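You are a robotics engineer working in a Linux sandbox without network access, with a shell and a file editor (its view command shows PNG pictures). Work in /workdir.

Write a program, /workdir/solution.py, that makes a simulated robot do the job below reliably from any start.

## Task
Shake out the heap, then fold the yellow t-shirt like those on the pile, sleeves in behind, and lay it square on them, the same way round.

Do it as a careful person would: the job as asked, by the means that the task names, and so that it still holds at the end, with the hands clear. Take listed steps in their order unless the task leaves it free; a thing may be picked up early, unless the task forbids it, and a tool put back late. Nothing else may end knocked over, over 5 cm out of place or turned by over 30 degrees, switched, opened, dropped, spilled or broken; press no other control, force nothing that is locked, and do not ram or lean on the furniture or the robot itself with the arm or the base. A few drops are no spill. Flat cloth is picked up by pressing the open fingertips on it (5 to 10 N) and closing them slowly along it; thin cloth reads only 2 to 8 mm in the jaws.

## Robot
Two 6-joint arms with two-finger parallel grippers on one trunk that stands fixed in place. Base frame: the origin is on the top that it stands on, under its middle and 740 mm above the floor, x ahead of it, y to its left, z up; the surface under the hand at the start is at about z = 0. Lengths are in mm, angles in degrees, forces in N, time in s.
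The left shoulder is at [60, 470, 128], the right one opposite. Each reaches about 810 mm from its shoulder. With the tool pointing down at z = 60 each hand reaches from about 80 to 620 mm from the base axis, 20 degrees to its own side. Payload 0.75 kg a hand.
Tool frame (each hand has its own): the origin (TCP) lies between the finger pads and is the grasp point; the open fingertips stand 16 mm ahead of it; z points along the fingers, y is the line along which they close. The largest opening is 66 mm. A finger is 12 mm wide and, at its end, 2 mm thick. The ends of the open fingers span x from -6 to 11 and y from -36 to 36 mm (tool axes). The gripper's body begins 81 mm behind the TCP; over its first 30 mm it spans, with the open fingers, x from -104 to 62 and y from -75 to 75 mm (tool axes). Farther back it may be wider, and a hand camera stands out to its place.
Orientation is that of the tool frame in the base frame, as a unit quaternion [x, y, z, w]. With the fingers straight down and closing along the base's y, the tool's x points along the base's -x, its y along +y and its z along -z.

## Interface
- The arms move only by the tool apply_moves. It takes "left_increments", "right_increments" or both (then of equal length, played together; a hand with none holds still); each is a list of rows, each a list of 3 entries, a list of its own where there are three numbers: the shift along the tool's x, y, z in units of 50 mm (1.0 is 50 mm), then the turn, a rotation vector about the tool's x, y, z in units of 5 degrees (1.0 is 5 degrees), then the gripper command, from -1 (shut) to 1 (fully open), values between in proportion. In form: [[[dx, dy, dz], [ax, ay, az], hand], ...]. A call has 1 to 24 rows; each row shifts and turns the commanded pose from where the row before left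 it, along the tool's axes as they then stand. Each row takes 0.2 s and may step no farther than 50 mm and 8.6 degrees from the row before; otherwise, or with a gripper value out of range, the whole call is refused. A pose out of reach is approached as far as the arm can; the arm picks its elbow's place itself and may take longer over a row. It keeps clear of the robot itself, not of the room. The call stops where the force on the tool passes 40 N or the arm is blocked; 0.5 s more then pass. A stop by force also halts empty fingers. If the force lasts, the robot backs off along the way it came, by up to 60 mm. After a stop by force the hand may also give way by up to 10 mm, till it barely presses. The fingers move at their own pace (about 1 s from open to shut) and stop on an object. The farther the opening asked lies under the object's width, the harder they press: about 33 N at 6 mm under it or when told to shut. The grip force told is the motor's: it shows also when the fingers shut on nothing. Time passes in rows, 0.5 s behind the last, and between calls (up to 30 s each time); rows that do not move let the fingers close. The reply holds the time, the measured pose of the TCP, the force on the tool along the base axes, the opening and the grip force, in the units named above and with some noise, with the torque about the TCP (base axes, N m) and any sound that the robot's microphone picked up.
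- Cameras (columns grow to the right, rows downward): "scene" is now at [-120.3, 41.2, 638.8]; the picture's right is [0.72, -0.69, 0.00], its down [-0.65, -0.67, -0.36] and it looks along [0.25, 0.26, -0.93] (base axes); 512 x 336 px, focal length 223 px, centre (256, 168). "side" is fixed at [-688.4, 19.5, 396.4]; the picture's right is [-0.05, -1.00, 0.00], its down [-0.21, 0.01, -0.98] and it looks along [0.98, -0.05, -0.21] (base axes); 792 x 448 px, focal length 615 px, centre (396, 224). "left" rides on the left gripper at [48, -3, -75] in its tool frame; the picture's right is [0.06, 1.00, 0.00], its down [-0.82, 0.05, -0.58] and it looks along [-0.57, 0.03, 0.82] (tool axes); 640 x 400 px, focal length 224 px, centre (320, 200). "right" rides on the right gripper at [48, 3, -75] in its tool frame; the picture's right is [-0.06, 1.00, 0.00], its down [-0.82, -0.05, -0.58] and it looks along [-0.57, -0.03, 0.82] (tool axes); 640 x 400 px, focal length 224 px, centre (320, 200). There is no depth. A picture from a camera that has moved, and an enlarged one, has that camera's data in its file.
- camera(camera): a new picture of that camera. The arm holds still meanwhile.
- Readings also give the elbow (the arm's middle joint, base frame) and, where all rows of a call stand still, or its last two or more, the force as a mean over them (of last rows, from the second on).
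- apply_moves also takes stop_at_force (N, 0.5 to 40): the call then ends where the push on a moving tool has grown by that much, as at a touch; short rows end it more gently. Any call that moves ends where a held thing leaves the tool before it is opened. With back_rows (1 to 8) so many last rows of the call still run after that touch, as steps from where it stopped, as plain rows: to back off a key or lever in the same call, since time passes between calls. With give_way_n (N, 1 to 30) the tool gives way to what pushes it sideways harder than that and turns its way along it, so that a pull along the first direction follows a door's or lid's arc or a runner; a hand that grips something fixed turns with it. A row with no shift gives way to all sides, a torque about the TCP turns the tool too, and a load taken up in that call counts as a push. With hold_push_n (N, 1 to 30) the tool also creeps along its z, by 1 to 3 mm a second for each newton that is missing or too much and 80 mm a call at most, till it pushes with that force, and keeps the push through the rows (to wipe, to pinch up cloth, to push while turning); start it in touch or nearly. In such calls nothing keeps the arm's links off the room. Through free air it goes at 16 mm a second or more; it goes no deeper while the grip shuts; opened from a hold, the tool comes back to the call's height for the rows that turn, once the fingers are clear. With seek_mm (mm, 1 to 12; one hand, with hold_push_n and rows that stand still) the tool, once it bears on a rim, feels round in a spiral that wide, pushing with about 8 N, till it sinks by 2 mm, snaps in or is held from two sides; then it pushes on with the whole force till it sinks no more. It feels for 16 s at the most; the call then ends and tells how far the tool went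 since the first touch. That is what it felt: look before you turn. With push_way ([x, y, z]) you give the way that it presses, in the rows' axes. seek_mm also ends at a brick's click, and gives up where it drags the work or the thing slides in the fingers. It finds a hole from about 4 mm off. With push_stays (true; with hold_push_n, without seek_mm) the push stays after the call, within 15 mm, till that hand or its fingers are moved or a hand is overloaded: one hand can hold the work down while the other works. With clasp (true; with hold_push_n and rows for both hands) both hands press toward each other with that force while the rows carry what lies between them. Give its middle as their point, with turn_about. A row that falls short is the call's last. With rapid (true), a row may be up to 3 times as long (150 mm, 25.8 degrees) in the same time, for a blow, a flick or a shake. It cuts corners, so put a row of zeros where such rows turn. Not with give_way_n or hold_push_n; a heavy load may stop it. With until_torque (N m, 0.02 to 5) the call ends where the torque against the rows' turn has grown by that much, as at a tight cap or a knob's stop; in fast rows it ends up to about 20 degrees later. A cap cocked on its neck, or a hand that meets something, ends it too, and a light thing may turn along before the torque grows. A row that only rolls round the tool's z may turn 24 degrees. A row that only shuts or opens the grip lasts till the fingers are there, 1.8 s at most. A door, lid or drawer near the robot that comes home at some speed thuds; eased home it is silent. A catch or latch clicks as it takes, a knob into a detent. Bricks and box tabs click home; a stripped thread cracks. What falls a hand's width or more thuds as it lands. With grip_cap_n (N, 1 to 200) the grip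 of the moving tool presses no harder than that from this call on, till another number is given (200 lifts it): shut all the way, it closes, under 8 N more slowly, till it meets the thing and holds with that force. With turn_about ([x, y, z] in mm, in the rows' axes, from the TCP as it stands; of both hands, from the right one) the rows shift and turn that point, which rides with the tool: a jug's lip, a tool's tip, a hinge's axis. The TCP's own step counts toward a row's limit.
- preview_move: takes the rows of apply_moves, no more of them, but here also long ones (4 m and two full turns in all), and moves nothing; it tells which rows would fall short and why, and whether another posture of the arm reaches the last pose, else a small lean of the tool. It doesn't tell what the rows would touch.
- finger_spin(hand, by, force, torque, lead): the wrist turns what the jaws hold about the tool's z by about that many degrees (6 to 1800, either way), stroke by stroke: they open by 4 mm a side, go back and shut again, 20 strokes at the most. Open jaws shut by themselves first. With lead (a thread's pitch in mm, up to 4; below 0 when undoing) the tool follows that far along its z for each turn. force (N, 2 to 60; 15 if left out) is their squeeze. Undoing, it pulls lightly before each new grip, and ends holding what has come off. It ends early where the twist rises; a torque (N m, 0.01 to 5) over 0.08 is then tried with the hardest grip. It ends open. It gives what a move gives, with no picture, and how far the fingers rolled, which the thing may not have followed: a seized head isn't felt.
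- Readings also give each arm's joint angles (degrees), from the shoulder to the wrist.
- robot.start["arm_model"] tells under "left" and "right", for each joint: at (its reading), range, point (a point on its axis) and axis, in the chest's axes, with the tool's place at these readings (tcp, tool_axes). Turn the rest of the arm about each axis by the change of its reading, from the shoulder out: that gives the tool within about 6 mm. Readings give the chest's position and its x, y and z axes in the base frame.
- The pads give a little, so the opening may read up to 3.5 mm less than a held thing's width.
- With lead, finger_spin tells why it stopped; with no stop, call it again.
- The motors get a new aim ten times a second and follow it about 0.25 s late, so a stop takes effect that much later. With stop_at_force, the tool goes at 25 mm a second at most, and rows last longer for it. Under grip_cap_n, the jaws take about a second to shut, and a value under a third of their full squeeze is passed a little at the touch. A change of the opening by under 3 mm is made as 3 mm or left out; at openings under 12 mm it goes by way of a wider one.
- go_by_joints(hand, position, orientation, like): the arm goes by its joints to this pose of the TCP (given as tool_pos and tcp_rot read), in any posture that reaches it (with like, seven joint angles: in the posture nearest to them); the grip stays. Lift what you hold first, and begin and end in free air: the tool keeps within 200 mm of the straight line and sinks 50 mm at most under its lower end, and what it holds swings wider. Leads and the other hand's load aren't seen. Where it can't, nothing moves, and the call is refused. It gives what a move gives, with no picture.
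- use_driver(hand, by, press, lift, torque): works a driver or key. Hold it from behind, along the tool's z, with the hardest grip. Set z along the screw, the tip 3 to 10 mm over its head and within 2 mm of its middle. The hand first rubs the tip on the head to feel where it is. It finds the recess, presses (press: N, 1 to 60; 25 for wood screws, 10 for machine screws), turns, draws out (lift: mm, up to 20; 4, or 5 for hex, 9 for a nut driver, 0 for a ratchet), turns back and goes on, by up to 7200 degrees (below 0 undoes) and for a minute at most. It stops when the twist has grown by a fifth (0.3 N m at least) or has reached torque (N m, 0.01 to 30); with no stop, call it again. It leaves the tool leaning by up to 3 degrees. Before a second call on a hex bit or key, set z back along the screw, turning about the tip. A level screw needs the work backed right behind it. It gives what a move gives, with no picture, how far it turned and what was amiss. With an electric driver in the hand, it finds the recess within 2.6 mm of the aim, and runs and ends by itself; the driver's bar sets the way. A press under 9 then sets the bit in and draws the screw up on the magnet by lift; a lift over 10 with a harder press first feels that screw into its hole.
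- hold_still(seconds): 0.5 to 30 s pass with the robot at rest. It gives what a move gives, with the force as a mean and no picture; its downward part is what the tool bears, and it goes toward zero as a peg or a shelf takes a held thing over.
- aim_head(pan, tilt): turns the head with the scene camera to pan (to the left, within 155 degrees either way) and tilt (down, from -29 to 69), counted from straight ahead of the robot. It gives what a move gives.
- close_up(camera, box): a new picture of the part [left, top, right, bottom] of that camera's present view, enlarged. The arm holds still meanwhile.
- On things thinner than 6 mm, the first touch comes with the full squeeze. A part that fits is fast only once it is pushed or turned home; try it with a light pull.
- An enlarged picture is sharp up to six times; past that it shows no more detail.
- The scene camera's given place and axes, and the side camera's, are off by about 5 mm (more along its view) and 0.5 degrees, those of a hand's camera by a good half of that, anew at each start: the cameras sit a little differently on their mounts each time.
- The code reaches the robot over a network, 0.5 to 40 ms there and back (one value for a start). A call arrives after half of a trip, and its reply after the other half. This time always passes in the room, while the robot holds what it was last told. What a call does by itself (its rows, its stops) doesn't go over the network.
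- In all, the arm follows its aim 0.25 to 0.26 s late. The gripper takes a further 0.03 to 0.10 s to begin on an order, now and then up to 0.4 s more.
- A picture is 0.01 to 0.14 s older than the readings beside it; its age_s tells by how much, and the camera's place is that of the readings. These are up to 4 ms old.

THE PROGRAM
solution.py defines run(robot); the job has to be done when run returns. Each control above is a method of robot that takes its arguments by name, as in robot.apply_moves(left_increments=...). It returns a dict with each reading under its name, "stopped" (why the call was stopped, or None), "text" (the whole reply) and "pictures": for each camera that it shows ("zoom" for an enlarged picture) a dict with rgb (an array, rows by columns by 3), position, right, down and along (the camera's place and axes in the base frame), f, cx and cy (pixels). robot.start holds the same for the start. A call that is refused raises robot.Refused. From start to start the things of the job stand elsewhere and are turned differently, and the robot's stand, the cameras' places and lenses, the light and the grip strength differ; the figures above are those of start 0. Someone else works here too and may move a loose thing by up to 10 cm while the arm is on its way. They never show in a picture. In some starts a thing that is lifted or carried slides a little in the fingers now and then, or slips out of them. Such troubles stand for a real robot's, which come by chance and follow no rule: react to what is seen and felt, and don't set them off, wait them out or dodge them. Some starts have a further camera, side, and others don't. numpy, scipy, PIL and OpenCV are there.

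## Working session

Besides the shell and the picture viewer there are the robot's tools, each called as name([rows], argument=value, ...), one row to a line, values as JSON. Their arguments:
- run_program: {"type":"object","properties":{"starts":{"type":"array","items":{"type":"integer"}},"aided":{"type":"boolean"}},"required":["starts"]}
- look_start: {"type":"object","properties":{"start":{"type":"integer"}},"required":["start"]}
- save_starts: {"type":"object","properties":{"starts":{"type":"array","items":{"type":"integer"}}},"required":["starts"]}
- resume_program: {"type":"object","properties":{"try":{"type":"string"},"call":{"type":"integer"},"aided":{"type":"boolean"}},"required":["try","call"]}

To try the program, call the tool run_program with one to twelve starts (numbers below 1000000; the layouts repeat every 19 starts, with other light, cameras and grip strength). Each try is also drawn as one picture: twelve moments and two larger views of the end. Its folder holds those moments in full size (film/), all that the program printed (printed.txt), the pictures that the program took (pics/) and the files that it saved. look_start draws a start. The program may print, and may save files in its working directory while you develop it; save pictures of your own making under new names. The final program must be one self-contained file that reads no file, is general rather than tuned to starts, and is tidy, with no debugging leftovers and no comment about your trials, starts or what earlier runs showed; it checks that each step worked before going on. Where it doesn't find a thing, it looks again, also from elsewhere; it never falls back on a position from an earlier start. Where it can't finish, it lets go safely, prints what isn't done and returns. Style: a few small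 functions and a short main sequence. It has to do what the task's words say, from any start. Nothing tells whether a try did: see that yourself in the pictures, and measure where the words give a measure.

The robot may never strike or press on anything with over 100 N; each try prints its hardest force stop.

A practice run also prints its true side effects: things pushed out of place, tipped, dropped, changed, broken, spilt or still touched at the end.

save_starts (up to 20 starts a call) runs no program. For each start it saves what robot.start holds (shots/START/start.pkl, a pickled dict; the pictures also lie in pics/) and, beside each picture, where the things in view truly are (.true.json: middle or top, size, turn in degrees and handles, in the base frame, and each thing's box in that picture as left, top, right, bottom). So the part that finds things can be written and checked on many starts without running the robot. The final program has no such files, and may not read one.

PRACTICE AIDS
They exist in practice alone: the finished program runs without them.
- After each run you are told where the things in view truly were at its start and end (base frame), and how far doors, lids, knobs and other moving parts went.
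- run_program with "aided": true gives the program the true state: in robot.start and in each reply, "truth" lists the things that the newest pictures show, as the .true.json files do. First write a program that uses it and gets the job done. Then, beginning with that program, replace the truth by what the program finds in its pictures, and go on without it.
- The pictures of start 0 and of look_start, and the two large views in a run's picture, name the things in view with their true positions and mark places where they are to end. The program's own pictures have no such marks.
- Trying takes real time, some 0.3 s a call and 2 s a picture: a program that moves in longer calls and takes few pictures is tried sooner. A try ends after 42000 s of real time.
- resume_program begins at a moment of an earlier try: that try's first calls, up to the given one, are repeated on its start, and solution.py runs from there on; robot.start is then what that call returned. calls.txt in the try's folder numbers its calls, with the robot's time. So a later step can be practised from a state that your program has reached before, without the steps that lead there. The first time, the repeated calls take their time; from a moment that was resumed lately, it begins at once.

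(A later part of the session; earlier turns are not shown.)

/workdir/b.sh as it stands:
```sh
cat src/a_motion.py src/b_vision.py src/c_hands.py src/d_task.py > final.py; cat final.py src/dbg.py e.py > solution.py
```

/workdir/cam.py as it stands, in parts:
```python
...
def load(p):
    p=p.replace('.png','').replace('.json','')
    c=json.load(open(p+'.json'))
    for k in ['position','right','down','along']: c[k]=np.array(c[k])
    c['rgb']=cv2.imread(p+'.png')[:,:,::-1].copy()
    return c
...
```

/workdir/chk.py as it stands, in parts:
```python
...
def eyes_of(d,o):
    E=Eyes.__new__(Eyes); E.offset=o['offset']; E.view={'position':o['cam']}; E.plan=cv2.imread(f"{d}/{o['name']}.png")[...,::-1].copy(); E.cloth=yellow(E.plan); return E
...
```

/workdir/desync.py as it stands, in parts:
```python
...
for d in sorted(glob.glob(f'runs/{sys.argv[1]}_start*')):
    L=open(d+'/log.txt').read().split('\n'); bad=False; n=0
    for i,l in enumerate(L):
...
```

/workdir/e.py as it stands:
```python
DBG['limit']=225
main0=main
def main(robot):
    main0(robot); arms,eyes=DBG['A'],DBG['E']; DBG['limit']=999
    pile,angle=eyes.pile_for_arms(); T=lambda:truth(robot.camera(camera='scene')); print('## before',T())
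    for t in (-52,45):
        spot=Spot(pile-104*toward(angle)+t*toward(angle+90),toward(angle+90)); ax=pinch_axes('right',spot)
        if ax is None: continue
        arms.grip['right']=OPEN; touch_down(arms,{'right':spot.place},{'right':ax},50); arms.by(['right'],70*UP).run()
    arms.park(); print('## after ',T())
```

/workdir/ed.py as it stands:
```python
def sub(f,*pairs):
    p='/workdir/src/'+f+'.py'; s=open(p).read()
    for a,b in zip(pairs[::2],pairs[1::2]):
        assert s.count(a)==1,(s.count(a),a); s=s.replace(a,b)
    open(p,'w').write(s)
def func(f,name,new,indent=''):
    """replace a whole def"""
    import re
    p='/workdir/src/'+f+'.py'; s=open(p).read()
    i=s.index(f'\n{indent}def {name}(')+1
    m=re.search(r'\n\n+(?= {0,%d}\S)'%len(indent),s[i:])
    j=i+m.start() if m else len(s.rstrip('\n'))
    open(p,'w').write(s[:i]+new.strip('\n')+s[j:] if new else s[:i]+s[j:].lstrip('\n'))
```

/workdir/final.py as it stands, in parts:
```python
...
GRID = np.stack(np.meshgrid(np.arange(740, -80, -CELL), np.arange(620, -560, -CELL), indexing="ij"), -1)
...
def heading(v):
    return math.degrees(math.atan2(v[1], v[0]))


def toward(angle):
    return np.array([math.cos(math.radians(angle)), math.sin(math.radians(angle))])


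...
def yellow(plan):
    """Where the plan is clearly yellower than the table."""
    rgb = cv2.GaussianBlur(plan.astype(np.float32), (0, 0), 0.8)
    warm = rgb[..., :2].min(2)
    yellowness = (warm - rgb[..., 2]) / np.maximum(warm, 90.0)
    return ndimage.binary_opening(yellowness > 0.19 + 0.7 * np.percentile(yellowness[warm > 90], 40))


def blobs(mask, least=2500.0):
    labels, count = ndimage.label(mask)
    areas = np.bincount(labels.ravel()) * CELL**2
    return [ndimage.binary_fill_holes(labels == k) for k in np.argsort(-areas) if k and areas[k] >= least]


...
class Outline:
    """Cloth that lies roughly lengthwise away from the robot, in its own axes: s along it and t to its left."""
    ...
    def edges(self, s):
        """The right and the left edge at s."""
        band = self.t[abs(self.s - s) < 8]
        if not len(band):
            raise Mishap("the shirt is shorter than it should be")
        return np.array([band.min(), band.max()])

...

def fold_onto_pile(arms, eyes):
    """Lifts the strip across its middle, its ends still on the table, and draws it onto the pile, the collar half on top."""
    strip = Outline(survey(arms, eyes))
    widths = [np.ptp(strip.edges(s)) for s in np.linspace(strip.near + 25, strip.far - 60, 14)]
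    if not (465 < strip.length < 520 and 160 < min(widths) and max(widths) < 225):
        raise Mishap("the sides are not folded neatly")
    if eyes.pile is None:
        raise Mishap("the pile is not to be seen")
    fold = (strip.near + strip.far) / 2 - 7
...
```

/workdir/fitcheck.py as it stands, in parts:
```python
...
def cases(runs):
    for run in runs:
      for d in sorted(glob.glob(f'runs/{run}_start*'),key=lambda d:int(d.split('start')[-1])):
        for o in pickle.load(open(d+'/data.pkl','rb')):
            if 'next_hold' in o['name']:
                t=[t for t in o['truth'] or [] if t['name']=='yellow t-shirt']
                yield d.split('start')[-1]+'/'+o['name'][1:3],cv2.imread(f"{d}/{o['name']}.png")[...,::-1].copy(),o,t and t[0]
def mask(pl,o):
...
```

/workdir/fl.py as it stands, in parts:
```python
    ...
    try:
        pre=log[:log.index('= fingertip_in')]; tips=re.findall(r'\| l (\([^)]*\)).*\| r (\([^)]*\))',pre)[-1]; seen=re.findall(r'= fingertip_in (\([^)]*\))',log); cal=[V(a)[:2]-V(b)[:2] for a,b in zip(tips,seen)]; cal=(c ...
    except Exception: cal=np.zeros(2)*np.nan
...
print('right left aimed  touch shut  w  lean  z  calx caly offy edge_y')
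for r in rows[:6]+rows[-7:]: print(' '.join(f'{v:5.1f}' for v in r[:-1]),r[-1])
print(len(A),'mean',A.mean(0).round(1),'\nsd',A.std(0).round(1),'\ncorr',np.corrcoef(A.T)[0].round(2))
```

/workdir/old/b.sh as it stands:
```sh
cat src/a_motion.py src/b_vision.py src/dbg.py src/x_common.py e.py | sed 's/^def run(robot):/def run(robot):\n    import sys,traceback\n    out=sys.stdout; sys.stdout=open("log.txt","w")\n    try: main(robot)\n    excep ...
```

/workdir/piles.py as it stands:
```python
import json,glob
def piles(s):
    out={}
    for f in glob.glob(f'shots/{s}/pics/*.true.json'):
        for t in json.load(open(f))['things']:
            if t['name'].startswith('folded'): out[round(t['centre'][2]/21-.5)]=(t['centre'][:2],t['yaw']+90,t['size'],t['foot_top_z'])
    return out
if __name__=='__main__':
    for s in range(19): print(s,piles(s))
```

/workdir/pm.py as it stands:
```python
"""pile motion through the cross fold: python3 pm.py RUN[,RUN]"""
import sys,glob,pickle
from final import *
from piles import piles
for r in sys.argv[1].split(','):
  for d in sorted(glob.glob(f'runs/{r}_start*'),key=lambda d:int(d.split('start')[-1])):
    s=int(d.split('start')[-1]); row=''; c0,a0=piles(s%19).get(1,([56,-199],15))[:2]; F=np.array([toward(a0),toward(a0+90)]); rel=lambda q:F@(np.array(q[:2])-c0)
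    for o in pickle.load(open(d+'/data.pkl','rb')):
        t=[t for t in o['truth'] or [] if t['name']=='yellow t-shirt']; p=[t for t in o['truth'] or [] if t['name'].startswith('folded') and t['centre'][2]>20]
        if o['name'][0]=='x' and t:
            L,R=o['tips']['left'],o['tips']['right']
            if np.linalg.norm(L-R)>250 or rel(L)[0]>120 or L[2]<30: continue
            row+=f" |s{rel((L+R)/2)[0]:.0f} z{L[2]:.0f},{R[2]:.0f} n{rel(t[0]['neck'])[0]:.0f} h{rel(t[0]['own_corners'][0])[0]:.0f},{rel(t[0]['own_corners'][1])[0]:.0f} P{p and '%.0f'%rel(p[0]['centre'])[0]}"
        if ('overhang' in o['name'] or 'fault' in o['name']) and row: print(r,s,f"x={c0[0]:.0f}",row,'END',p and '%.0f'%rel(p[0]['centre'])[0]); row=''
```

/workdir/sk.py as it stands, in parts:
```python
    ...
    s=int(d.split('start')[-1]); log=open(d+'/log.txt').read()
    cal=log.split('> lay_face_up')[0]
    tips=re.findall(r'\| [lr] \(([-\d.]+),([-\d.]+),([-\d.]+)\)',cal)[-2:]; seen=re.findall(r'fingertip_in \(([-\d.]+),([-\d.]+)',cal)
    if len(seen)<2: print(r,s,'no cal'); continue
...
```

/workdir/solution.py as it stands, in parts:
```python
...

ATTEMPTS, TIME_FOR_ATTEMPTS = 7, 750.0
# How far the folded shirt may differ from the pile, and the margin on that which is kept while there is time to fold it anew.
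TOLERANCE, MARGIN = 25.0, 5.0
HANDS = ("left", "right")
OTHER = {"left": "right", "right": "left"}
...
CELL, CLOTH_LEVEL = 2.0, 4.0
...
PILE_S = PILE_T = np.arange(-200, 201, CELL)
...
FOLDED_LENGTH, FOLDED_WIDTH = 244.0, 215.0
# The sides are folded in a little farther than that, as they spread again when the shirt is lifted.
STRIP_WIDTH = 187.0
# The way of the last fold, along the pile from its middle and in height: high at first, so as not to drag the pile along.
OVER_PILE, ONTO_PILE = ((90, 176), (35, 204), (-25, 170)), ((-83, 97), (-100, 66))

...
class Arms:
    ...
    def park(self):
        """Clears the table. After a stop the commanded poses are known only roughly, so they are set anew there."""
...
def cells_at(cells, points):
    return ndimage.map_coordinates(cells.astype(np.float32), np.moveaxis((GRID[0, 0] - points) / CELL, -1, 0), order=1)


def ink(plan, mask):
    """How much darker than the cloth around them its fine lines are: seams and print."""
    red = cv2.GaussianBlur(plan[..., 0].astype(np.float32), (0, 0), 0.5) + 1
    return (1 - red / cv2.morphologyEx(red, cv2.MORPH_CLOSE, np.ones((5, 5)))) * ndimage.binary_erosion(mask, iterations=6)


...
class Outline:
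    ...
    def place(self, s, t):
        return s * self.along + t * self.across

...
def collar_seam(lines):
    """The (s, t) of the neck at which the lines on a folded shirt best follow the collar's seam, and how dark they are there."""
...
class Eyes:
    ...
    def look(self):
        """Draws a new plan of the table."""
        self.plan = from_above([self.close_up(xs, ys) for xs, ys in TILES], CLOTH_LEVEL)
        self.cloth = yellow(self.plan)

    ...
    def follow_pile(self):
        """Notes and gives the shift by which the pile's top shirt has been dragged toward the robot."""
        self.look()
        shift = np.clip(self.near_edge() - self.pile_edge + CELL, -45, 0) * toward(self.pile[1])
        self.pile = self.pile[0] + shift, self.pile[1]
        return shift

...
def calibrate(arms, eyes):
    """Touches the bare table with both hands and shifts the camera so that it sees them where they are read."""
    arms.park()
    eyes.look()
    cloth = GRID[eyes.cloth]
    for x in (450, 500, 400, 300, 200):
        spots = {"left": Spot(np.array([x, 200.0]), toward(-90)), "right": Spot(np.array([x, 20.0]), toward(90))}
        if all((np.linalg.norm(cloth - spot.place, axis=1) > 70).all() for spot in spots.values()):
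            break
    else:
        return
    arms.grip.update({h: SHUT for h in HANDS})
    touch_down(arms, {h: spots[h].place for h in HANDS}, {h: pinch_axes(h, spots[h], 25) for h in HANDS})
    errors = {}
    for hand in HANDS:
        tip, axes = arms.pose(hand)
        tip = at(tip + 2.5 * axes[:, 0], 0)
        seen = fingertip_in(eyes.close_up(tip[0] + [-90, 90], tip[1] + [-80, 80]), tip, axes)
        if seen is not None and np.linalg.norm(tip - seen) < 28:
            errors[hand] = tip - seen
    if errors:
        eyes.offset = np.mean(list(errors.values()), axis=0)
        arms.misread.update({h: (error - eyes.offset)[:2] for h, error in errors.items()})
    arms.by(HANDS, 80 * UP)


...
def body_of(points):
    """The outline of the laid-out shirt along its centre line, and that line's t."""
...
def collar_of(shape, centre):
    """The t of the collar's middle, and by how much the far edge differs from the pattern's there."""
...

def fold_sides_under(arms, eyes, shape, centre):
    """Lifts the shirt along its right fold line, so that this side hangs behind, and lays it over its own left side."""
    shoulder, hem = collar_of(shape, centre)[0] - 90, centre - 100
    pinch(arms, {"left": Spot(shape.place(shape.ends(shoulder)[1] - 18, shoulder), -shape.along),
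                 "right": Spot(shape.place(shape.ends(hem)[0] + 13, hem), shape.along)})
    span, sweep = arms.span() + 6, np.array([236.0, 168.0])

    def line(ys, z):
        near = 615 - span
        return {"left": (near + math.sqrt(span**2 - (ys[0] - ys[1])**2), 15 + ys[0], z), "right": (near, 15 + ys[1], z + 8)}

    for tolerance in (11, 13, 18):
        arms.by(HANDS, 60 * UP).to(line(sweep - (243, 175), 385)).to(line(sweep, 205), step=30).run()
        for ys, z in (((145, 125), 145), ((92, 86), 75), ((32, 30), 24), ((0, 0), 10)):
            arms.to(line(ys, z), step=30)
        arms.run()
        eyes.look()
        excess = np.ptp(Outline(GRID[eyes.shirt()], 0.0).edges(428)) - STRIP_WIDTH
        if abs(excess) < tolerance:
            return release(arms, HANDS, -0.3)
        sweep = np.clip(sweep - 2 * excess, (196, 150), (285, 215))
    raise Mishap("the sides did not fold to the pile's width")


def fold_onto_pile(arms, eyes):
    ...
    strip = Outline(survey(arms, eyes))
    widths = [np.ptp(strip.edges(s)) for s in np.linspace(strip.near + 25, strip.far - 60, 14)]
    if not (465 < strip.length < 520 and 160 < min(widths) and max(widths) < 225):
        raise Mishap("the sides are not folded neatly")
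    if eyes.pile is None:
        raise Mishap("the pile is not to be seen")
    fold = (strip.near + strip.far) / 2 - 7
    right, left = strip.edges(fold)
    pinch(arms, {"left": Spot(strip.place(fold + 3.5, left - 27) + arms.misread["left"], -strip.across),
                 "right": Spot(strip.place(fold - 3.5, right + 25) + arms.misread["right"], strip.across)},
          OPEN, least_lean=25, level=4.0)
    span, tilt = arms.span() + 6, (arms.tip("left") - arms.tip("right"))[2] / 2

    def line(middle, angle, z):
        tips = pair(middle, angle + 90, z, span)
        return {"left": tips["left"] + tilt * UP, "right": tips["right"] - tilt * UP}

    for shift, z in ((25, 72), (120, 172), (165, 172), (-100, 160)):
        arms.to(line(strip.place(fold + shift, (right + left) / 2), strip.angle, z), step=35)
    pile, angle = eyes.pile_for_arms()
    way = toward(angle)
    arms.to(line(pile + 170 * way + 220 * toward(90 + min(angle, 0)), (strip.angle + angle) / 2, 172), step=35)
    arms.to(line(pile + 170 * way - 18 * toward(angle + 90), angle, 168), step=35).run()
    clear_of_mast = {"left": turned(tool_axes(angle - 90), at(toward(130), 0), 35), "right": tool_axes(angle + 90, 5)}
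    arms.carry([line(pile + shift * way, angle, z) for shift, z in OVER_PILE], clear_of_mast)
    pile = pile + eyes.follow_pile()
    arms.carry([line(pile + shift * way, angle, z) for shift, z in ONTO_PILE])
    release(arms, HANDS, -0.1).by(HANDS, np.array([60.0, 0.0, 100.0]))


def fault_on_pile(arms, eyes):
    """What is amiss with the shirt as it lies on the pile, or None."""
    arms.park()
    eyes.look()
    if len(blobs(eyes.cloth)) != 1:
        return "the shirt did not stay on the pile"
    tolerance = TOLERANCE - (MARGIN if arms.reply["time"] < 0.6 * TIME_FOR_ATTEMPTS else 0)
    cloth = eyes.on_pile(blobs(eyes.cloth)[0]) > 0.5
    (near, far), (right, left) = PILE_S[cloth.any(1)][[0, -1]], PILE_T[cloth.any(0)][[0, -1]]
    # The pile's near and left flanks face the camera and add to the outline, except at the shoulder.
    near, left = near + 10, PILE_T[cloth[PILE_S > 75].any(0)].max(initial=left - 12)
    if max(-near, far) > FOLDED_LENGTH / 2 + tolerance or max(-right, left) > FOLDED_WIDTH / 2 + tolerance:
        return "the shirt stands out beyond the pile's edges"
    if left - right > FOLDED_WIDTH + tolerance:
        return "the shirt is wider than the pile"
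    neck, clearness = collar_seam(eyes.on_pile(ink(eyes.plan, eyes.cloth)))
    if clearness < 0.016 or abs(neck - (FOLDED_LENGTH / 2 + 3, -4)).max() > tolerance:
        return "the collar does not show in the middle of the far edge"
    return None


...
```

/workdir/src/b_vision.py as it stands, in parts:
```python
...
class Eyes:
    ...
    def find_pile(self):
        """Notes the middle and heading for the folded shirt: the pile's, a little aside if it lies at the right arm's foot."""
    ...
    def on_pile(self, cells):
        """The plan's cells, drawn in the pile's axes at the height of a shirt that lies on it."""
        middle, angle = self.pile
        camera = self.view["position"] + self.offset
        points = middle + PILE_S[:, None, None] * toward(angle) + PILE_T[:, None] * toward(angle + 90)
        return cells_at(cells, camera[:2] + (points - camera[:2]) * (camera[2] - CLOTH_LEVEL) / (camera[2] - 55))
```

View /workdir/v/a.png

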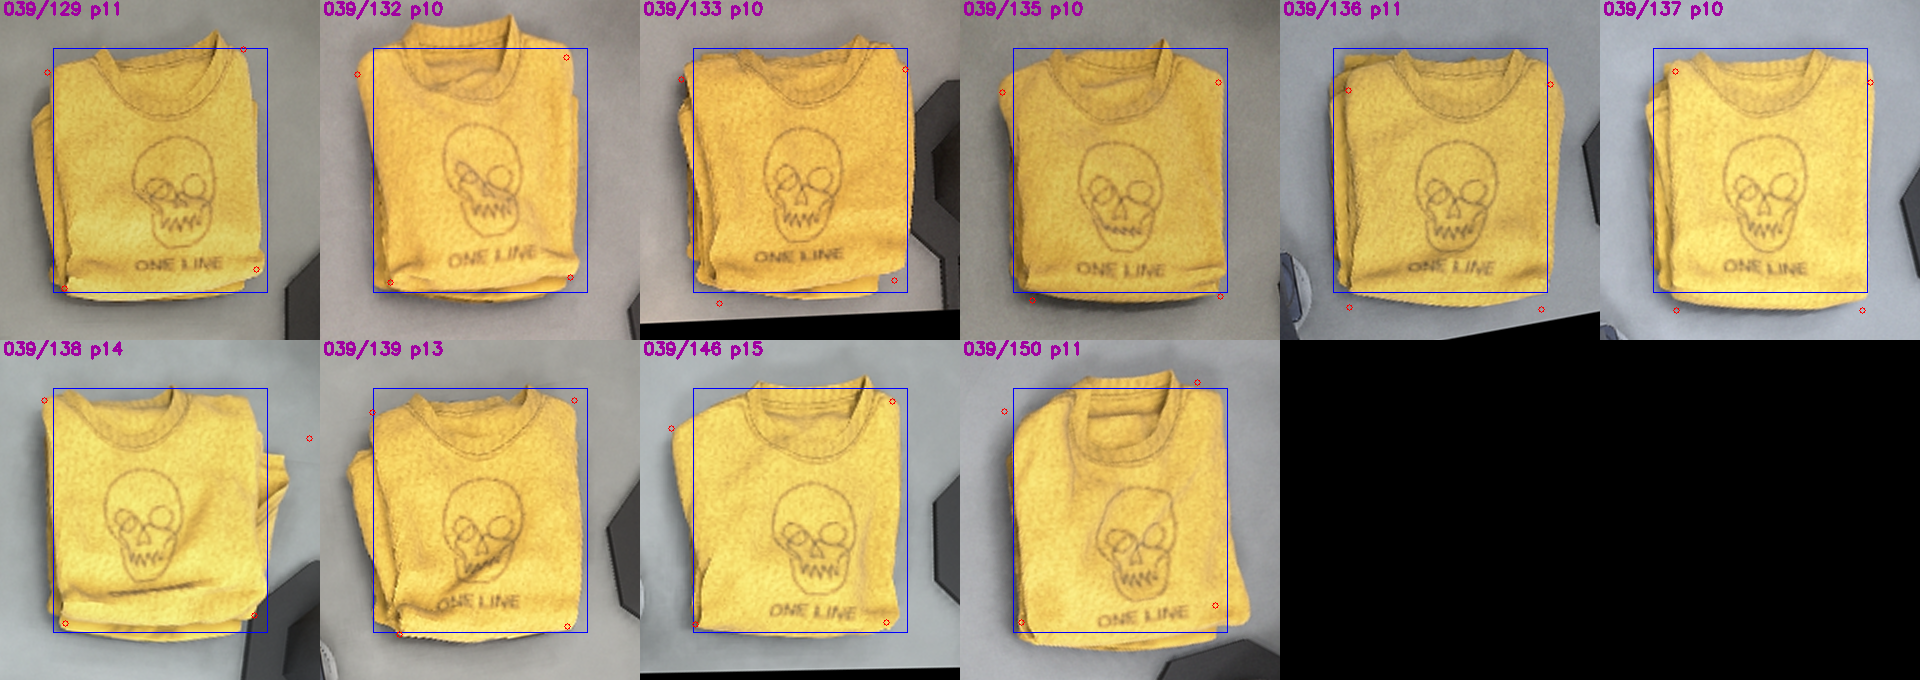

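```bash
cd /workdir; cat > rg.py <<'E'
"""regression of the packet's offsets: python3 rg.py RUNS"""
import sys,glob,pickle,re
from final import *
from piles import piles
rows=[];names=[]
for r in sys.argv[1].split(','):
  for d in sorted(glob.glob(f'runs/{r}_start*'),key=lambda d:int(d.split('start')[-1])):
    s=int(d.split('start')[-1]); log=open(d+'/log.txt').read(); cal=log.split('> lay_face_up')[0]
    tips=re.findall(r'\| [lr] \(([-\d.]+),([-\d.]+),([-\d.]+)\)',cal)[-2:]; seen=re.findall(r'fingertip_in \(([-\d.]+),([-\d.]+)',cal)
    if len(seen)<2: continue
    tips=np.array(tips,float); e=np.array(seen,float)-tips[:,:2]
    c0,a0=piles(s%19).get(1,([56,-199],15))[:2]; F=np.array([toward(a0),toward(a0+90)]); rel=lambda q:F@(np.array(q[:2])-c0)
    f=None
    for o in pickle.load(open(d+'/data.pkl','rb')):
        t=[t for t in o['truth'] or [] if t['name']=='yellow t-shirt']
        if not t: continue
        t=t[0]; O=np.array(t['own_corners'])[:,:2]
        if 'fold_onto' in o['name'] and t['top_z']<60:
            st=Outline(GRID[blobs(yellow(cv2.imread(f"{d}/{o['name']}.png")[...,::-1]))[0]]); S=np.linspace(st.near+25,st.far-70,12); E=np.array([st.edges(x) for x in S]); p=np.polyfit(S,E.mean(1),1)
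            f=dict(neck0=np.array(t['neck'][:2])@st.across-np.polyval(p,st.far),hem0=O[:2].mean(0)@st.across-np.polyval(p,st.near),hemw=np.ptp(E[0]),topw=np.ptp(E[-1]),len=st.length,dang=math.degrees(p[0]),ang=a0,x=c0[0]); ax=toward(st.angle+f['dang']); tl=[]
        if o['name'][0]=='x' and f:
            L,R=o['tips']['left'],o['tips']['right']; M=rel((L+R)/2)
            if L[2]<30 and 'ds' not in f: f.update(ds=(L-R)[:2]@ax,dx=e[0,0]-e[1,0],dz=L[2]-R[2],tw=heading((L-R)[:2])-90)
            elif abs(M[1])<40 and -30<M[0]<110: tl.append((L[2]-R[2]-f['dz'],M[1],(L[2]+R[2])/2))
        if 'fault' in o['name'] and f and tl:
            C=np.array([rel(q) for q in t['corners']]); C=C[np.argsort(np.arctan2(C[:,1],C[:,0]))]; f['tilt'],f['lat'],_=np.mean(tl,0); f['high']=float(r not in('033','039'))
            f.update(neck=rel(t['neck'])[1],hem=rel(O[:2].mean(0))[1],far=(C[1,1]+C[2,1])/2,W=C[2,1]-C[1,1],ns=rel(t['neck'])[0],near=(C[0,1]+C[3,1])/2,nskew=C[3,0]-C[0,0],top=t['top_z']); f['gap']=f['hem']-f['hem0']-f['neck']+f['neck0']; f['both']=(f['hem']-f['hem0']+f['neck']-f['neck0'])/2
            rows.append(f); names.append(f'{r}/{s}'); f=None
K=list(rows[0]); A={k:np.array([f[k] for f in rows]) for k in K}; print(len(rows),' '.join(f'{k}={A[k].mean():.0f}~{A[k].std():.0f}' for k in K))
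X='neck0 hem0 hemw topw len dang ang x ds dx dz tilt lat high'.split()
for y in 'neck hem gap both far W nskew top'.split():
    use=[]
    while True:
        def fit(ks):
            M=np.c_[np.ones(len(rows)),np.array([A[k] for k in ks]).T.reshape(len(rows),-1)]; b=np.linalg.lstsq(M,A[y],rcond=None)[0]; H=np.diag(M@np.linalg.pinv(M)); return np.sqrt((((A[y]-M@b)/(1-H))**2).mean()),b
        k=min((k for k in X if k not in use),key=lambda k:fit(use+[k])[0])
        if fit(use+[k])[0]>0.97*fit(use)[0]: break
        use.append(k)
    sd,b=fit(use); print(y,f'sd {A[y].std():.1f}->{sd:.1f} = {b[0]:.1f}',' '.join(f'{v:+.2f}*{k}' for v,k in zip(b[1:],use)))
pickle.dump((names,A),open('/tmp/rg.pkl','wb'))
E
python3 rg.py 033,034,035,036,038,039; python3 pm.py 039 | grep -vE 'END (0|-0|-1)$' | sed 's/z[0-9,]* n[0-9]* h[0-9,]* //g'
```

```text
52 neck0=-3~11 hem0=-9~9 hemw=198~10 topw=189~7 len=489~7 dang=-0~1 ang=-3~13 x=155~57 ds=5~4 dx=2~4 dz=-2~7 tw=-2~2 tilt=-2~5 lat=-2~5 high=1~0 neck=7~16 hem=-1~18 far=0~12 W=222~17 ns=120~11 near=-2~6 nskew=-3~12 top=82~5 gap=-2~23 both=9~15
neck sd 15.7->13.0 = 147.5 +0.96*neck0 +0.55*ang -0.69*hemw
hem sd 18.2->16.5 = 131.7 -1.62*ds +0.47*ang -0.62*hemw
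gap sd 22.7->18.5 = 1.1 -1.05*hem0 -2.21*ds +1.15*dz
both sd 14.7->11.3 = 184.3 -0.87*hemw +0.49*ang
far sd 11.6->10.3 = -1.9 -0.56*neck0
W sd 17.1->17.4 = 222.4 
nskew sd 11.7->8.7 = 3.3 +0.77*hem0 -0.38*ang
top sd 5.0->4.4 = 138.6 -0.31*topw +3.10*high
039 133 x=76  |s102 P0 |s81 P0 |s62 P0 |s45 P-21 |s14 P-21 |s-15 P-21 |s-40 P-21 |s-68 P-21 |s-92 P-21 |s-107 P-21 END -21
039 135 x=236  |s119 P0 |s88 P0 |s62 P-5 |s34 P-11 |s9 P-11 |s-5 P-11 |s-26 P-11 |s-48 P-11 |s-71 P-11 |s-93 P-11 |s-102 P-11 |s-110 P-11 END -11
039 136 x=105  |s93 P0 |s75 P-1 |s56 P-22 |s37 P-22 |s15 P-22 |s-2 P-22 |s-24 P-22 |s-48 P-22 |s-76 P-22 |s-101 P-22 |s-118 P-22 END -22
039 137 x=161  |s90 P0 |s64 P0 |s36 P-18 |s3 P-18 |s-25 P-18 |s-42 P-18 |s-61 P-18 |s-78 P-18 |s-98 P-18 |s-106 P-18 |s-113 P-18 END -18
039 138 x=178  |s98 P0 |s72 P0 |s44 P-12 |s22 P-12 |s3 P-12 |s-16 P-12 |s-41 P-12 |s-60 P-12 |s-81 P-12 |s-91 P-12 |s-99 P-12 END -12
```

```bash
cd /workdir && sed -i "s/for r in rows\[:6\]+rows\[-7:\]/for r in rows/" fl.py && python3 fl.py 036,038,039
```

```text
right left aimed  touch shut  w  lean  z  calx caly offy edge_y
 71.6 109.3  85.8   1.0   0.0   3.7  31.0   9.0  -0.5  -3.5   4.1  13.7 039/129
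 74.1 110.5  91.6  -1.0  -3.0   3.4  30.0   8.0  -0.5  -3.0 -11.4  17.7 038/146
 74.4 112.2  87.5   1.0   1.0   3.9  31.0  10.0  -2.5  -2.0  -5.0  11.8 039/143
 75.0 113.1  80.6  -1.0   0.0   4.4  25.0   4.0   1.0  -3.0  -5.2   4.0 039/133
 76.6 105.8  92.4  -1.0  -3.0   3.7  30.0   8.0  -1.0  -2.5 -11.4  19.8 039/146
 78.0 104.0  93.3   0.0  -4.0   3.5  26.0   8.0  -4.5  -4.5   0.5  14.0 036/112
 79.9 100.6  92.1  -1.0  -1.0   3.6  25.0   8.0  -5.5  -4.0   6.3  13.8 039/150
 80.1 104.2  90.5   4.0   0.0   3.7  31.0   9.0  -0.5  -4.0   4.3  11.9 038/129
 81.1  99.1  90.9   2.0   5.0   4.1  31.0   7.0   1.0  -2.5   3.3  11.9 039/135
 82.7 109.7  87.6  -1.0   1.0   4.0  31.0   4.0   0.5  -3.0  -5.2   6.0 038/133
 83.0 109.0  88.7   0.0  -3.0   4.2  25.0   6.0   0.0  -1.0   7.8  12.0 039/136
 85.0 105.0  92.9   1.0   0.0   4.1  26.0   7.0  -3.0  -4.0  -7.1  10.0 036/107
 85.0 109.5  90.4   1.0  -2.0   3.7  31.0   8.0  -3.0  -4.0 -12.5   5.8 038/130
 87.0  95.0  93.9   1.0  -2.0   3.6  26.0   5.0  -0.5  -2.5  -0.2   2.0 039/139
 87.0  99.0  91.4   0.0   2.0   3.6  30.0   5.0   3.0   0.0  -2.8  12.0 038/142
 88.0  92.0  93.4   2.0   1.0   3.5  31.0   9.0  -2.5  -2.0  -5.1  14.0 038/143
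 88.8  89.3  88.9  -1.0  -1.0   3.8  26.0   6.0  -2.0  -1.5   1.7  12.0 039/132
 90.3  95.7  95.7   0.0  -1.0   3.0  31.0   7.0  -2.0  -2.0   1.6   8.0 038/132
 91.2 101.2  93.7   2.0   4.0   3.5  30.0   8.0   0.5  -2.5   3.3   9.9 038/135
 95.0  91.0  94.3   1.0   3.0   4.1  25.0   7.0  -0.5  -1.0   1.2  12.0 036/128
 95.0  83.3  99.7   1.0   0.0   3.9  20.0   6.0  -1.5  -0.5  14.2   9.9 036/113
 97.2  85.4  96.5   1.0  -1.0   3.3  31.0   8.0  -2.5  -1.5 -15.4   9.8 038/144
 98.0  80.0  93.6   2.0   6.0   2.9  36.0   5.0   2.0   0.0   2.1  22.0 039/138
 99.0  87.0  93.6   2.0   2.0   3.5  30.0   7.0  -2.0  -2.0   1.6  10.0 038/132
 99.8  90.3  93.1  -1.0   1.0   3.9  30.0   1.4   3.5  -4.0   6.3  -2.0 038/134
101.0  85.0  89.9   3.0   5.0   3.4  31.0   5.0  -1.0  -1.5   4.5   0.0 039/137
101.2  83.1  96.1   3.0   0.0   4.2  26.0   7.0  -2.0  -0.5  -4.9   9.9 036/125
101.7  76.5  96.2   0.0   1.0   4.8  31.0   6.0  -2.5   3.5   2.5   7.9 036/102
104.0  78.0  95.9   1.0   6.0   0.0  36.0   5.0   1.5   0.0   2.2  14.0 038/138
104.7  85.4  91.6   2.0  -1.0   3.3  26.0   7.0  -3.0  -2.0 -15.4  -0.1 039/144
108.0  78.0  95.2   1.0  -3.0   5.2  31.0   7.0   0.0  -2.5  -0.3   4.0 036/101
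111.0  75.0 103.8  -1.0  -1.0   4.0  31.0   6.0  -3.5  -0.5 -11.8   4.0 036/121
32 mean [89.8 95.1 92.5  0.8  0.4  3.7 29.1  6.7 -1.  -2.  -1.4  9.7] 
sd [10.8 11.8  4.1  1.3  2.6  0.8  3.3  1.8  2.   1.6  7.1  5.5] 
corr [ 1.   -0.92  0.68  0.23  0.29 -0.11  0.17 -0.38  0.04  0.54  0.   -0.43]
```

```bash
cd /workdir && cat > fl2.py <<'E'
"""right fold distance: regression, and the collar seam on the strip"""
import sys,glob,pickle
from chk import *
V=lambda s:np.array(eval(s),float); rows=[]; ims=[]
for r in sys.argv[1].split(','):
  for d in sorted(glob.glob(f'runs/{r}_start*'),key=lambda d:int(d.split('start')[-1])):
    D=[o for o in pickle.load(open(d+'/data.pkl','rb')) if o['name'][0]=='p']; log=open(d+'/log.txt').read(); T=lambda o:[t for t in o['truth'] or [] if t['name']=='yellow t-shirt']
    aim=float(re.search(r'collar_of\(shape, centre\)\[0\] - (\d+)',open(d+'/solution.py').read())[1])
    pre=log[:log.index('= fingertip_in')]; tips=[V(a) for a in re.findall(r'\| l (\([^)]*\)).*\| r (\([^)]*\))',pre)[-1]]; cal=[a[:2]-V(b)[:2] for a,b in zip(tips,re.findall(r'= fingertip_in (\([^)]*\))',log))]
    for i,o in enumerate(D[:-1]):
        nx=[q for q in D[i+1:i+5] if 'fold_onto' in q['name']]
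        if not('lay_face' in o['name'] and 'fold_sides' in D[i+1]['name'] and nx and T(nx[0])): continue
        q=nx[0]; E=eyes_of(d,q); st=Outline(GRID[blobs(E.cloth)[0]]); e=st.edges(st.far-70); n=np.array(T(q)[0]['neck'][:2])@st.across
        P=st.place(st.far-126,e.mean())+PILE_S[:,None,None]*st.along+PILE_T[:,None]*st.across
        k,c=collar_seam(cells_at(ink(E.plan,E.cloth),P))
        B=eyes_of(d,o); sh,ce=body_of(GRID[blobs(B.cloth)[0]]); co=collar_of(sh,ce)[0]
        kb,cb=collar_seam(cells_at(ink(B.plan,B.cloth),sh.place(sh.far-130,ce)+PILE_S[:,None,None]*sh.along+PILE_T[:,None]*sh.across))
        rows.append(dict(y=n-e[0]-aim,n0=n-e.mean(),k=k[1],c=c*100,cy=(cal[0]-cal[1])[1]/2,cx=(cal[0]-cal[1])[0]/2,ox=o['offset'][0],oy=o['offset'][1],zl=tips[0][2],zr=tips[1][2],co=co-ce,seam=kb[1]-(co-ce),verr=np.array(T(o)[0]['neck'][:2])@sh.across-co,ang=sh.angle,far=sh.far,cb=cb*100))
A={k:np.array([f[k] for f in rows]) for k in rows[0]}; print(len(rows),' '.join(f'{k}={A[k].mean():.1f}~{A[k].std():.1f}' for k in A))
print('seam-true',np.sort(A['k']-A['n0']).round().astype(int)); print('clear',np.sort(A['c']).round(1)[:6].tolist())
for y,X in(('y','cy cx ox oy zl zr co seam ang far'),('y','cy cx ox oy zl zr co seam ang far verr'),('verr','cy cx ox oy co seam ang far')):
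    use=[]; X=X.split()
    while True:
        def fit(ks):
            M=np.c_[np.ones(len(rows)),np.array([A[k] for k in ks]).T.reshape(len(rows),-1)]; b=np.linalg.lstsq(M,A[y],rcond=None)[0]; H=np.diag(M@np.linalg.pinv(M)); return np.sqrt((((A[y]-M@b)/(1-H))**2).mean()),b
        k=min((k for k in X if k not in use),key=lambda k:fit(use+[k])[0])
        if fit(use+[k])[0]>0.97*fit(use)[0]: break
        use.append(k)
    sd,b=fit(use); print(y,f'sd {A[y].std():.1f}->{sd:.1f} = {b[0]:.1f}',' '.join(f'{v:+.2f}*{k}' for v,k in zip(b[1:],use)))
E
python3 fl2.py 036,038,039; python3 fl2.py 034,035,036,038,039
```

```text
32 y=-2.7~10.3 n0=-2.6~11.1 k=-3.4~8.0 c=3.0~0.5 cy=-2.0~1.6 cx=-1.0~2.0 ox=-5.2~6.6 oy=-1.4~7.1 zl=3.4~2.6 zr=5.4~5.7 co=2.2~3.4 seam=-0.1~2.8 verr=0.0~3.5 ang=1.6~2.3 far=576.5~7.4 cb=4.3~0.3
seam-true [-9 -9 -8 -8 -7 -7 -6 -6 -6 -5 -4 -4 -4 -3 -2 -2 -1 -1  1  2  2  2  2  2
  3  4  5  8  9  9  9  9]
clear [2.0999999046325684, 2.0999999046325684, 2.0999999046325684, 2.4000000953674316, 2.4000000953674316, 2.5]
y sd 10.3->8.4 = 2.6 +4.22*cy -0.61*ox
y sd 10.3->7.3 = -6.6 +2.14*verr +1.10*zl -1.03*seam
verr sd 3.5->2.9 = 2.8 +1.32*cy +0.61*seam
49 y=-1.2~10.6 n0=-1.2~10.4 k=-1.6~7.8 c=3.0~0.6 cy=-2.0~1.5 cx=-1.1~2.0 ox=-5.1~6.0 oy=-1.4~6.9 zl=3.3~2.7 zr=4.9~5.4 co=1.2~4.0 seam=0.4~3.0 verr=0.1~3.0 ang=1.6~2.2 far=574.6~7.7 cb=4.3~0.3
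seam-true [-11  -9  -9  -8  -8  -7  -7  -6  -6  -6  -6  -5  -4  -4  -4  -4  -3  -3
  -3  -2  -2  -2  -2  -2  -1  -1  -1   1   1   2   2   2   2   2   2   2
   2   3   3   4   4   5   8   8   9   9   9   9  12]
clear [1.899999976158142, 2.0999999046325684, 2.0999999046325684, 2.0999999046325684, 2.200000047683716, 2.4000000953674316]
y sd 10.6->9.9 = 5.3 +3.23*cy
y sd 10.6->9.1 = 3.1 +1.40*verr +2.23*cy
verr sd 3.0->2.8 = 1.7 +0.83*cy +0.33*seam
```

```bash
cd /workdir && python3 rg.py 034,035,036,038 | sed -n 2,6p; cat > chk3.py <<'E'
from chk import *
R=[]
for d in [d for r in sys.argv[1].split(',') for d in sorted(glob.glob(f'runs/{r}_start*'),key=lambda d:int(d.split('start')[-1]))]:
    s=int(d.split('start')[-1]); D=[o for o in pickle.load(open(d+'/data.pkl','rb')) if o['name'][0]=='p']
    for i,o in enumerate(D):
        if 'fault' not in o['name']: continue
        b=[q for q in D[:i] if 'lay_face' in q['name']][-1]; B,E=eyes_of(d,b),eyes_of(d,o); E.pile=o['pile']; B.pile=b['pile']; B.find_pile()
        a=E.on_pile(blobs(E.cloth)[0])>.5; p=B.on_pile(B.cloth&B.pile_area)>.5
        ext=lambda m:(*PILE_S[m.any(1)][[0,-1]],*PILE_T[m.any(0)][[0,-1]])
        k,q=collar_seam(E.on_pile(ink(E.plan,E.cloth))); kb,_=collar_seam(B.on_pile(ink(B.plan,B.cloth)))
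        R.append((s%19,*ext(p),*kb,*ext(a),PILE_T[a[PILE_S>75].any(0)].max(),*k,f'{d[5:8]}/{s}'))
R.sort(); print('lay | pile near far r l ks kt | near far r l l2 ks kt')
for r in R: print(f'{r[0]:2d} |',' '.join(f'{v:4.0f}' for v in r[1:7]),'|',' '.join(f'{v:4.0f}' for v in r[7:-1]),r[-1])
E
python3 chk3.py 036,038,039
```

```text
neck sd 15.9->14.4 = 12.8 +0.84*neck0 +10.08*dang
hem sd 16.3->16.8 = -2.2 
gap sd 23.1->18.4 = -12.0 -1.34*hem0 +1.82*dz
both sd 13.8->11.4 = 2.8 -0.75*hem0 +0.41*ang
far sd 10.6->10.4 = -2.1 -0.38*neck0
lay | pile near far r l ks kt | near far r l l2 ks kt
 0 | -126  100  -94  114   98   14 | -130  134 -114  122  118  136   -6 039/133
 0 | -126  100  -94  114   98   14 | -126  132 -118  122  122  136   -4 038/133
 1 | -124  104  -94  120  102   18 | -138  124 -112  126  118  108  -16 038/134
 2 | -134  100  -98  112   96   12 | -138  120 -122  124  122  116  -12 038/135
 2 | -134  100  -98  112   96   12 | -134  128 -104  122  122  116    6 039/135
 3 | -128  100  -96  112   98   12 | -138  120 -122  112  110  120  -20 039/136
 4 | -132  100  -96  112   98   12 | -140  118 -112  116  110  124   -2 039/137
 5 | -130   96  -92  118   96   16 | -140  130 -110  118  114  124   10 038/138
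 5 | -130   96  -92  118   96   16 | -132  122 -126  120  120  130   30 039/138
 6 | -130   98  -96  110   96   12 | -132  122 -100  134  112  124    4 039/139
 6 | -130   98  -96  110   96   12 | -130  136 -124  110  106  124   -2 036/101
 7 | -132   94  -98  104   94    8 | -134  124 -126  104   98  120    6 036/102
 7 | -132  102  -98  110  100   12 | -132  138 -118  110  102  138    4 036/121
10 | -130   98  -94  116   96   14 | -132  130 -108  116  112  124   12 038/143
11 | -124  104  -94  114  102   14 | -140  108  -96  140  114  100   24 038/144
12 | -124  102  -94  116  100   14 | -154  112 -114  130  128  114   18 036/107
13 | -126  100  -96  112  100   14 | -126  142 -110  138  138  146   -8 038/146
13 | -126  102  -96  112  100   12 | -128  132 -100  130  128  118  -10 039/146
14 | -132   98  -94  116   96   14 | -138  116 -116  114  104  108    4 036/128
15 | -132   96  -94  112   96   12 | -130  130 -118  116  116  126    0 038/129
15 | -130   96  -96  112   96   12 | -132  138 -102  128  112  120   -2 039/129
16 | -130  100  -96  114   98   12 | -142  120 -130  124  106  118  -28 038/130
17 | -142   90 -104  114   90    8 | -142  118 -148  116  116  112   -6 036/112
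17 | -140   92 -104  114   88    8 | -140  138 -128  114  106  114    2 039/150
18 | -134   94  -96  108   94   10 | -134  126 -124  108  108  126   10 036/113
18 | -134   98  -98  110   98   12 | -134  138 -106  126  126  130   26 038/132
18 | -134   98  -98  110   98   12 | -134  154  -98  124  124  150   32 039/132
```

```bash
cd /workdir && python3 - <<'E'
from ed import *
sub('a_motion',"((90, 176), (35, 204), (-25, 170)), ((-83, 97), (-100, 66))","((125, 207), (45, 214), (-25, 164)), ((-80, 96), (-99, 66))",
"""ATTEMPTS, TIME_FOR_ATTEMPTS = 7, 750.0
# How far the folded shirt may differ from the pile, and the margin on that which is kept while there is time to fold it anew.
TOLERANCE, MARGIN = 25.0, 5.0
""","""ATTEMPTS, TIME_FOR_ATTEMPTS = 10, 1000.0
# How far the folded shirt may differ from the pile; while there is ample time to fold it anew, it may stand out less.
TOLERANCE, CLOSE_TOLERANCE, AMPLE_TIME = 25.0, 15.0, 650.0
""")
sub('b_vision',"self.pile_edge + CELL, -45, 0)","self.pile_edge + 2 * CELL, -45, 0)")
sub('d_task',"fold + 3.5","fold + 3","fold - 3.5","fold - 3","np.array([236.0, 168.0])","np.array([236.0, 173.0])",
"""    way = toward(angle)
""","""    # The trailing ends lag to the left, the more so the farther the pile is turned that way.
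    way, aside = toward(angle), (3 + 0.4 * angle) * toward(angle - 90)
""","pile + 170 * way - 18 * toward(angle + 90)","pile + 170 * way + aside + 15 * toward(angle - 90)",
"[line(pile + shift * way, angle, z) for shift, z in OVER_PILE]","[line(pile + shift * way + aside, angle, z) for shift, z in OVER_PILE]")
func('d_task','fault_on_pile','''def fault_on_pile(arms, eyes):
    """What is amiss with the shirt as it lies on the pile, or None."""
    arms.park()
    eyes.look()
    if len(blobs(eyes.cloth)) != 1:
        return "the shirt did not stay on the pile"
    cloth = eyes.on_pile(blobs(eyes.cloth)[0]) > 0.5
    # Lower layers appear shifted toward the camera, which is nearer and farther left than the pile.
    beyond = max(abs(PILE_S[cloth.any(1)] + 3).max() - FOLDED_LENGTH / 2 - 5, abs(PILE_T[cloth.any(0)] - 2).max() - FOLDED_WIDTH / 2)
    if beyond > (CLOSE_TOLERANCE if arms.reply["time"] < AMPLE_TIME else TOLERANCE):
        return "the shirt stands out beyond the pile's edges"
    if PILE_T[cloth[PILE_S > 75].any(0)].max(initial=0) - PILE_T[cloth.any(0)][0] > FOLDED_WIDTH + TOLERANCE - 3:
        return "the shirt is wider than the pile"
    neck, clearness = collar_seam(eyes.on_pile(ink(eyes.plan, eyes.cloth)))
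    if clearness < 0.016 or abs(neck - (FOLDED_LENGTH / 2, -4)).max() > TOLERANCE - 4:
        return "the collar does not show in the middle of the far edge"
    return None
''')
E
echo "DBG['limit']=225" > e.py; sh b.sh; sed 's/^STRIP_WIDTH = 187.0/STRIP_WIDTH = 200.0/' -i solution.py; timeout 500 python3 mock2.py 17 2>&1 | tail -2; grep -E 'follow|Error|attempt|no post' /tmp/mk/log.txt | tr '\n' ';' | cut -c1-400; sh b.sh
```

```text
                ~~~~^^^^^^^^^^^
FileNotFoundError: [Errno 2] No such file or directory: 'runs/007_start1/pics/004_scene.json'
  = follow_pile (0.00,-0.00);This attempt failed: the collar does not show in the middle of the far edge.;
```

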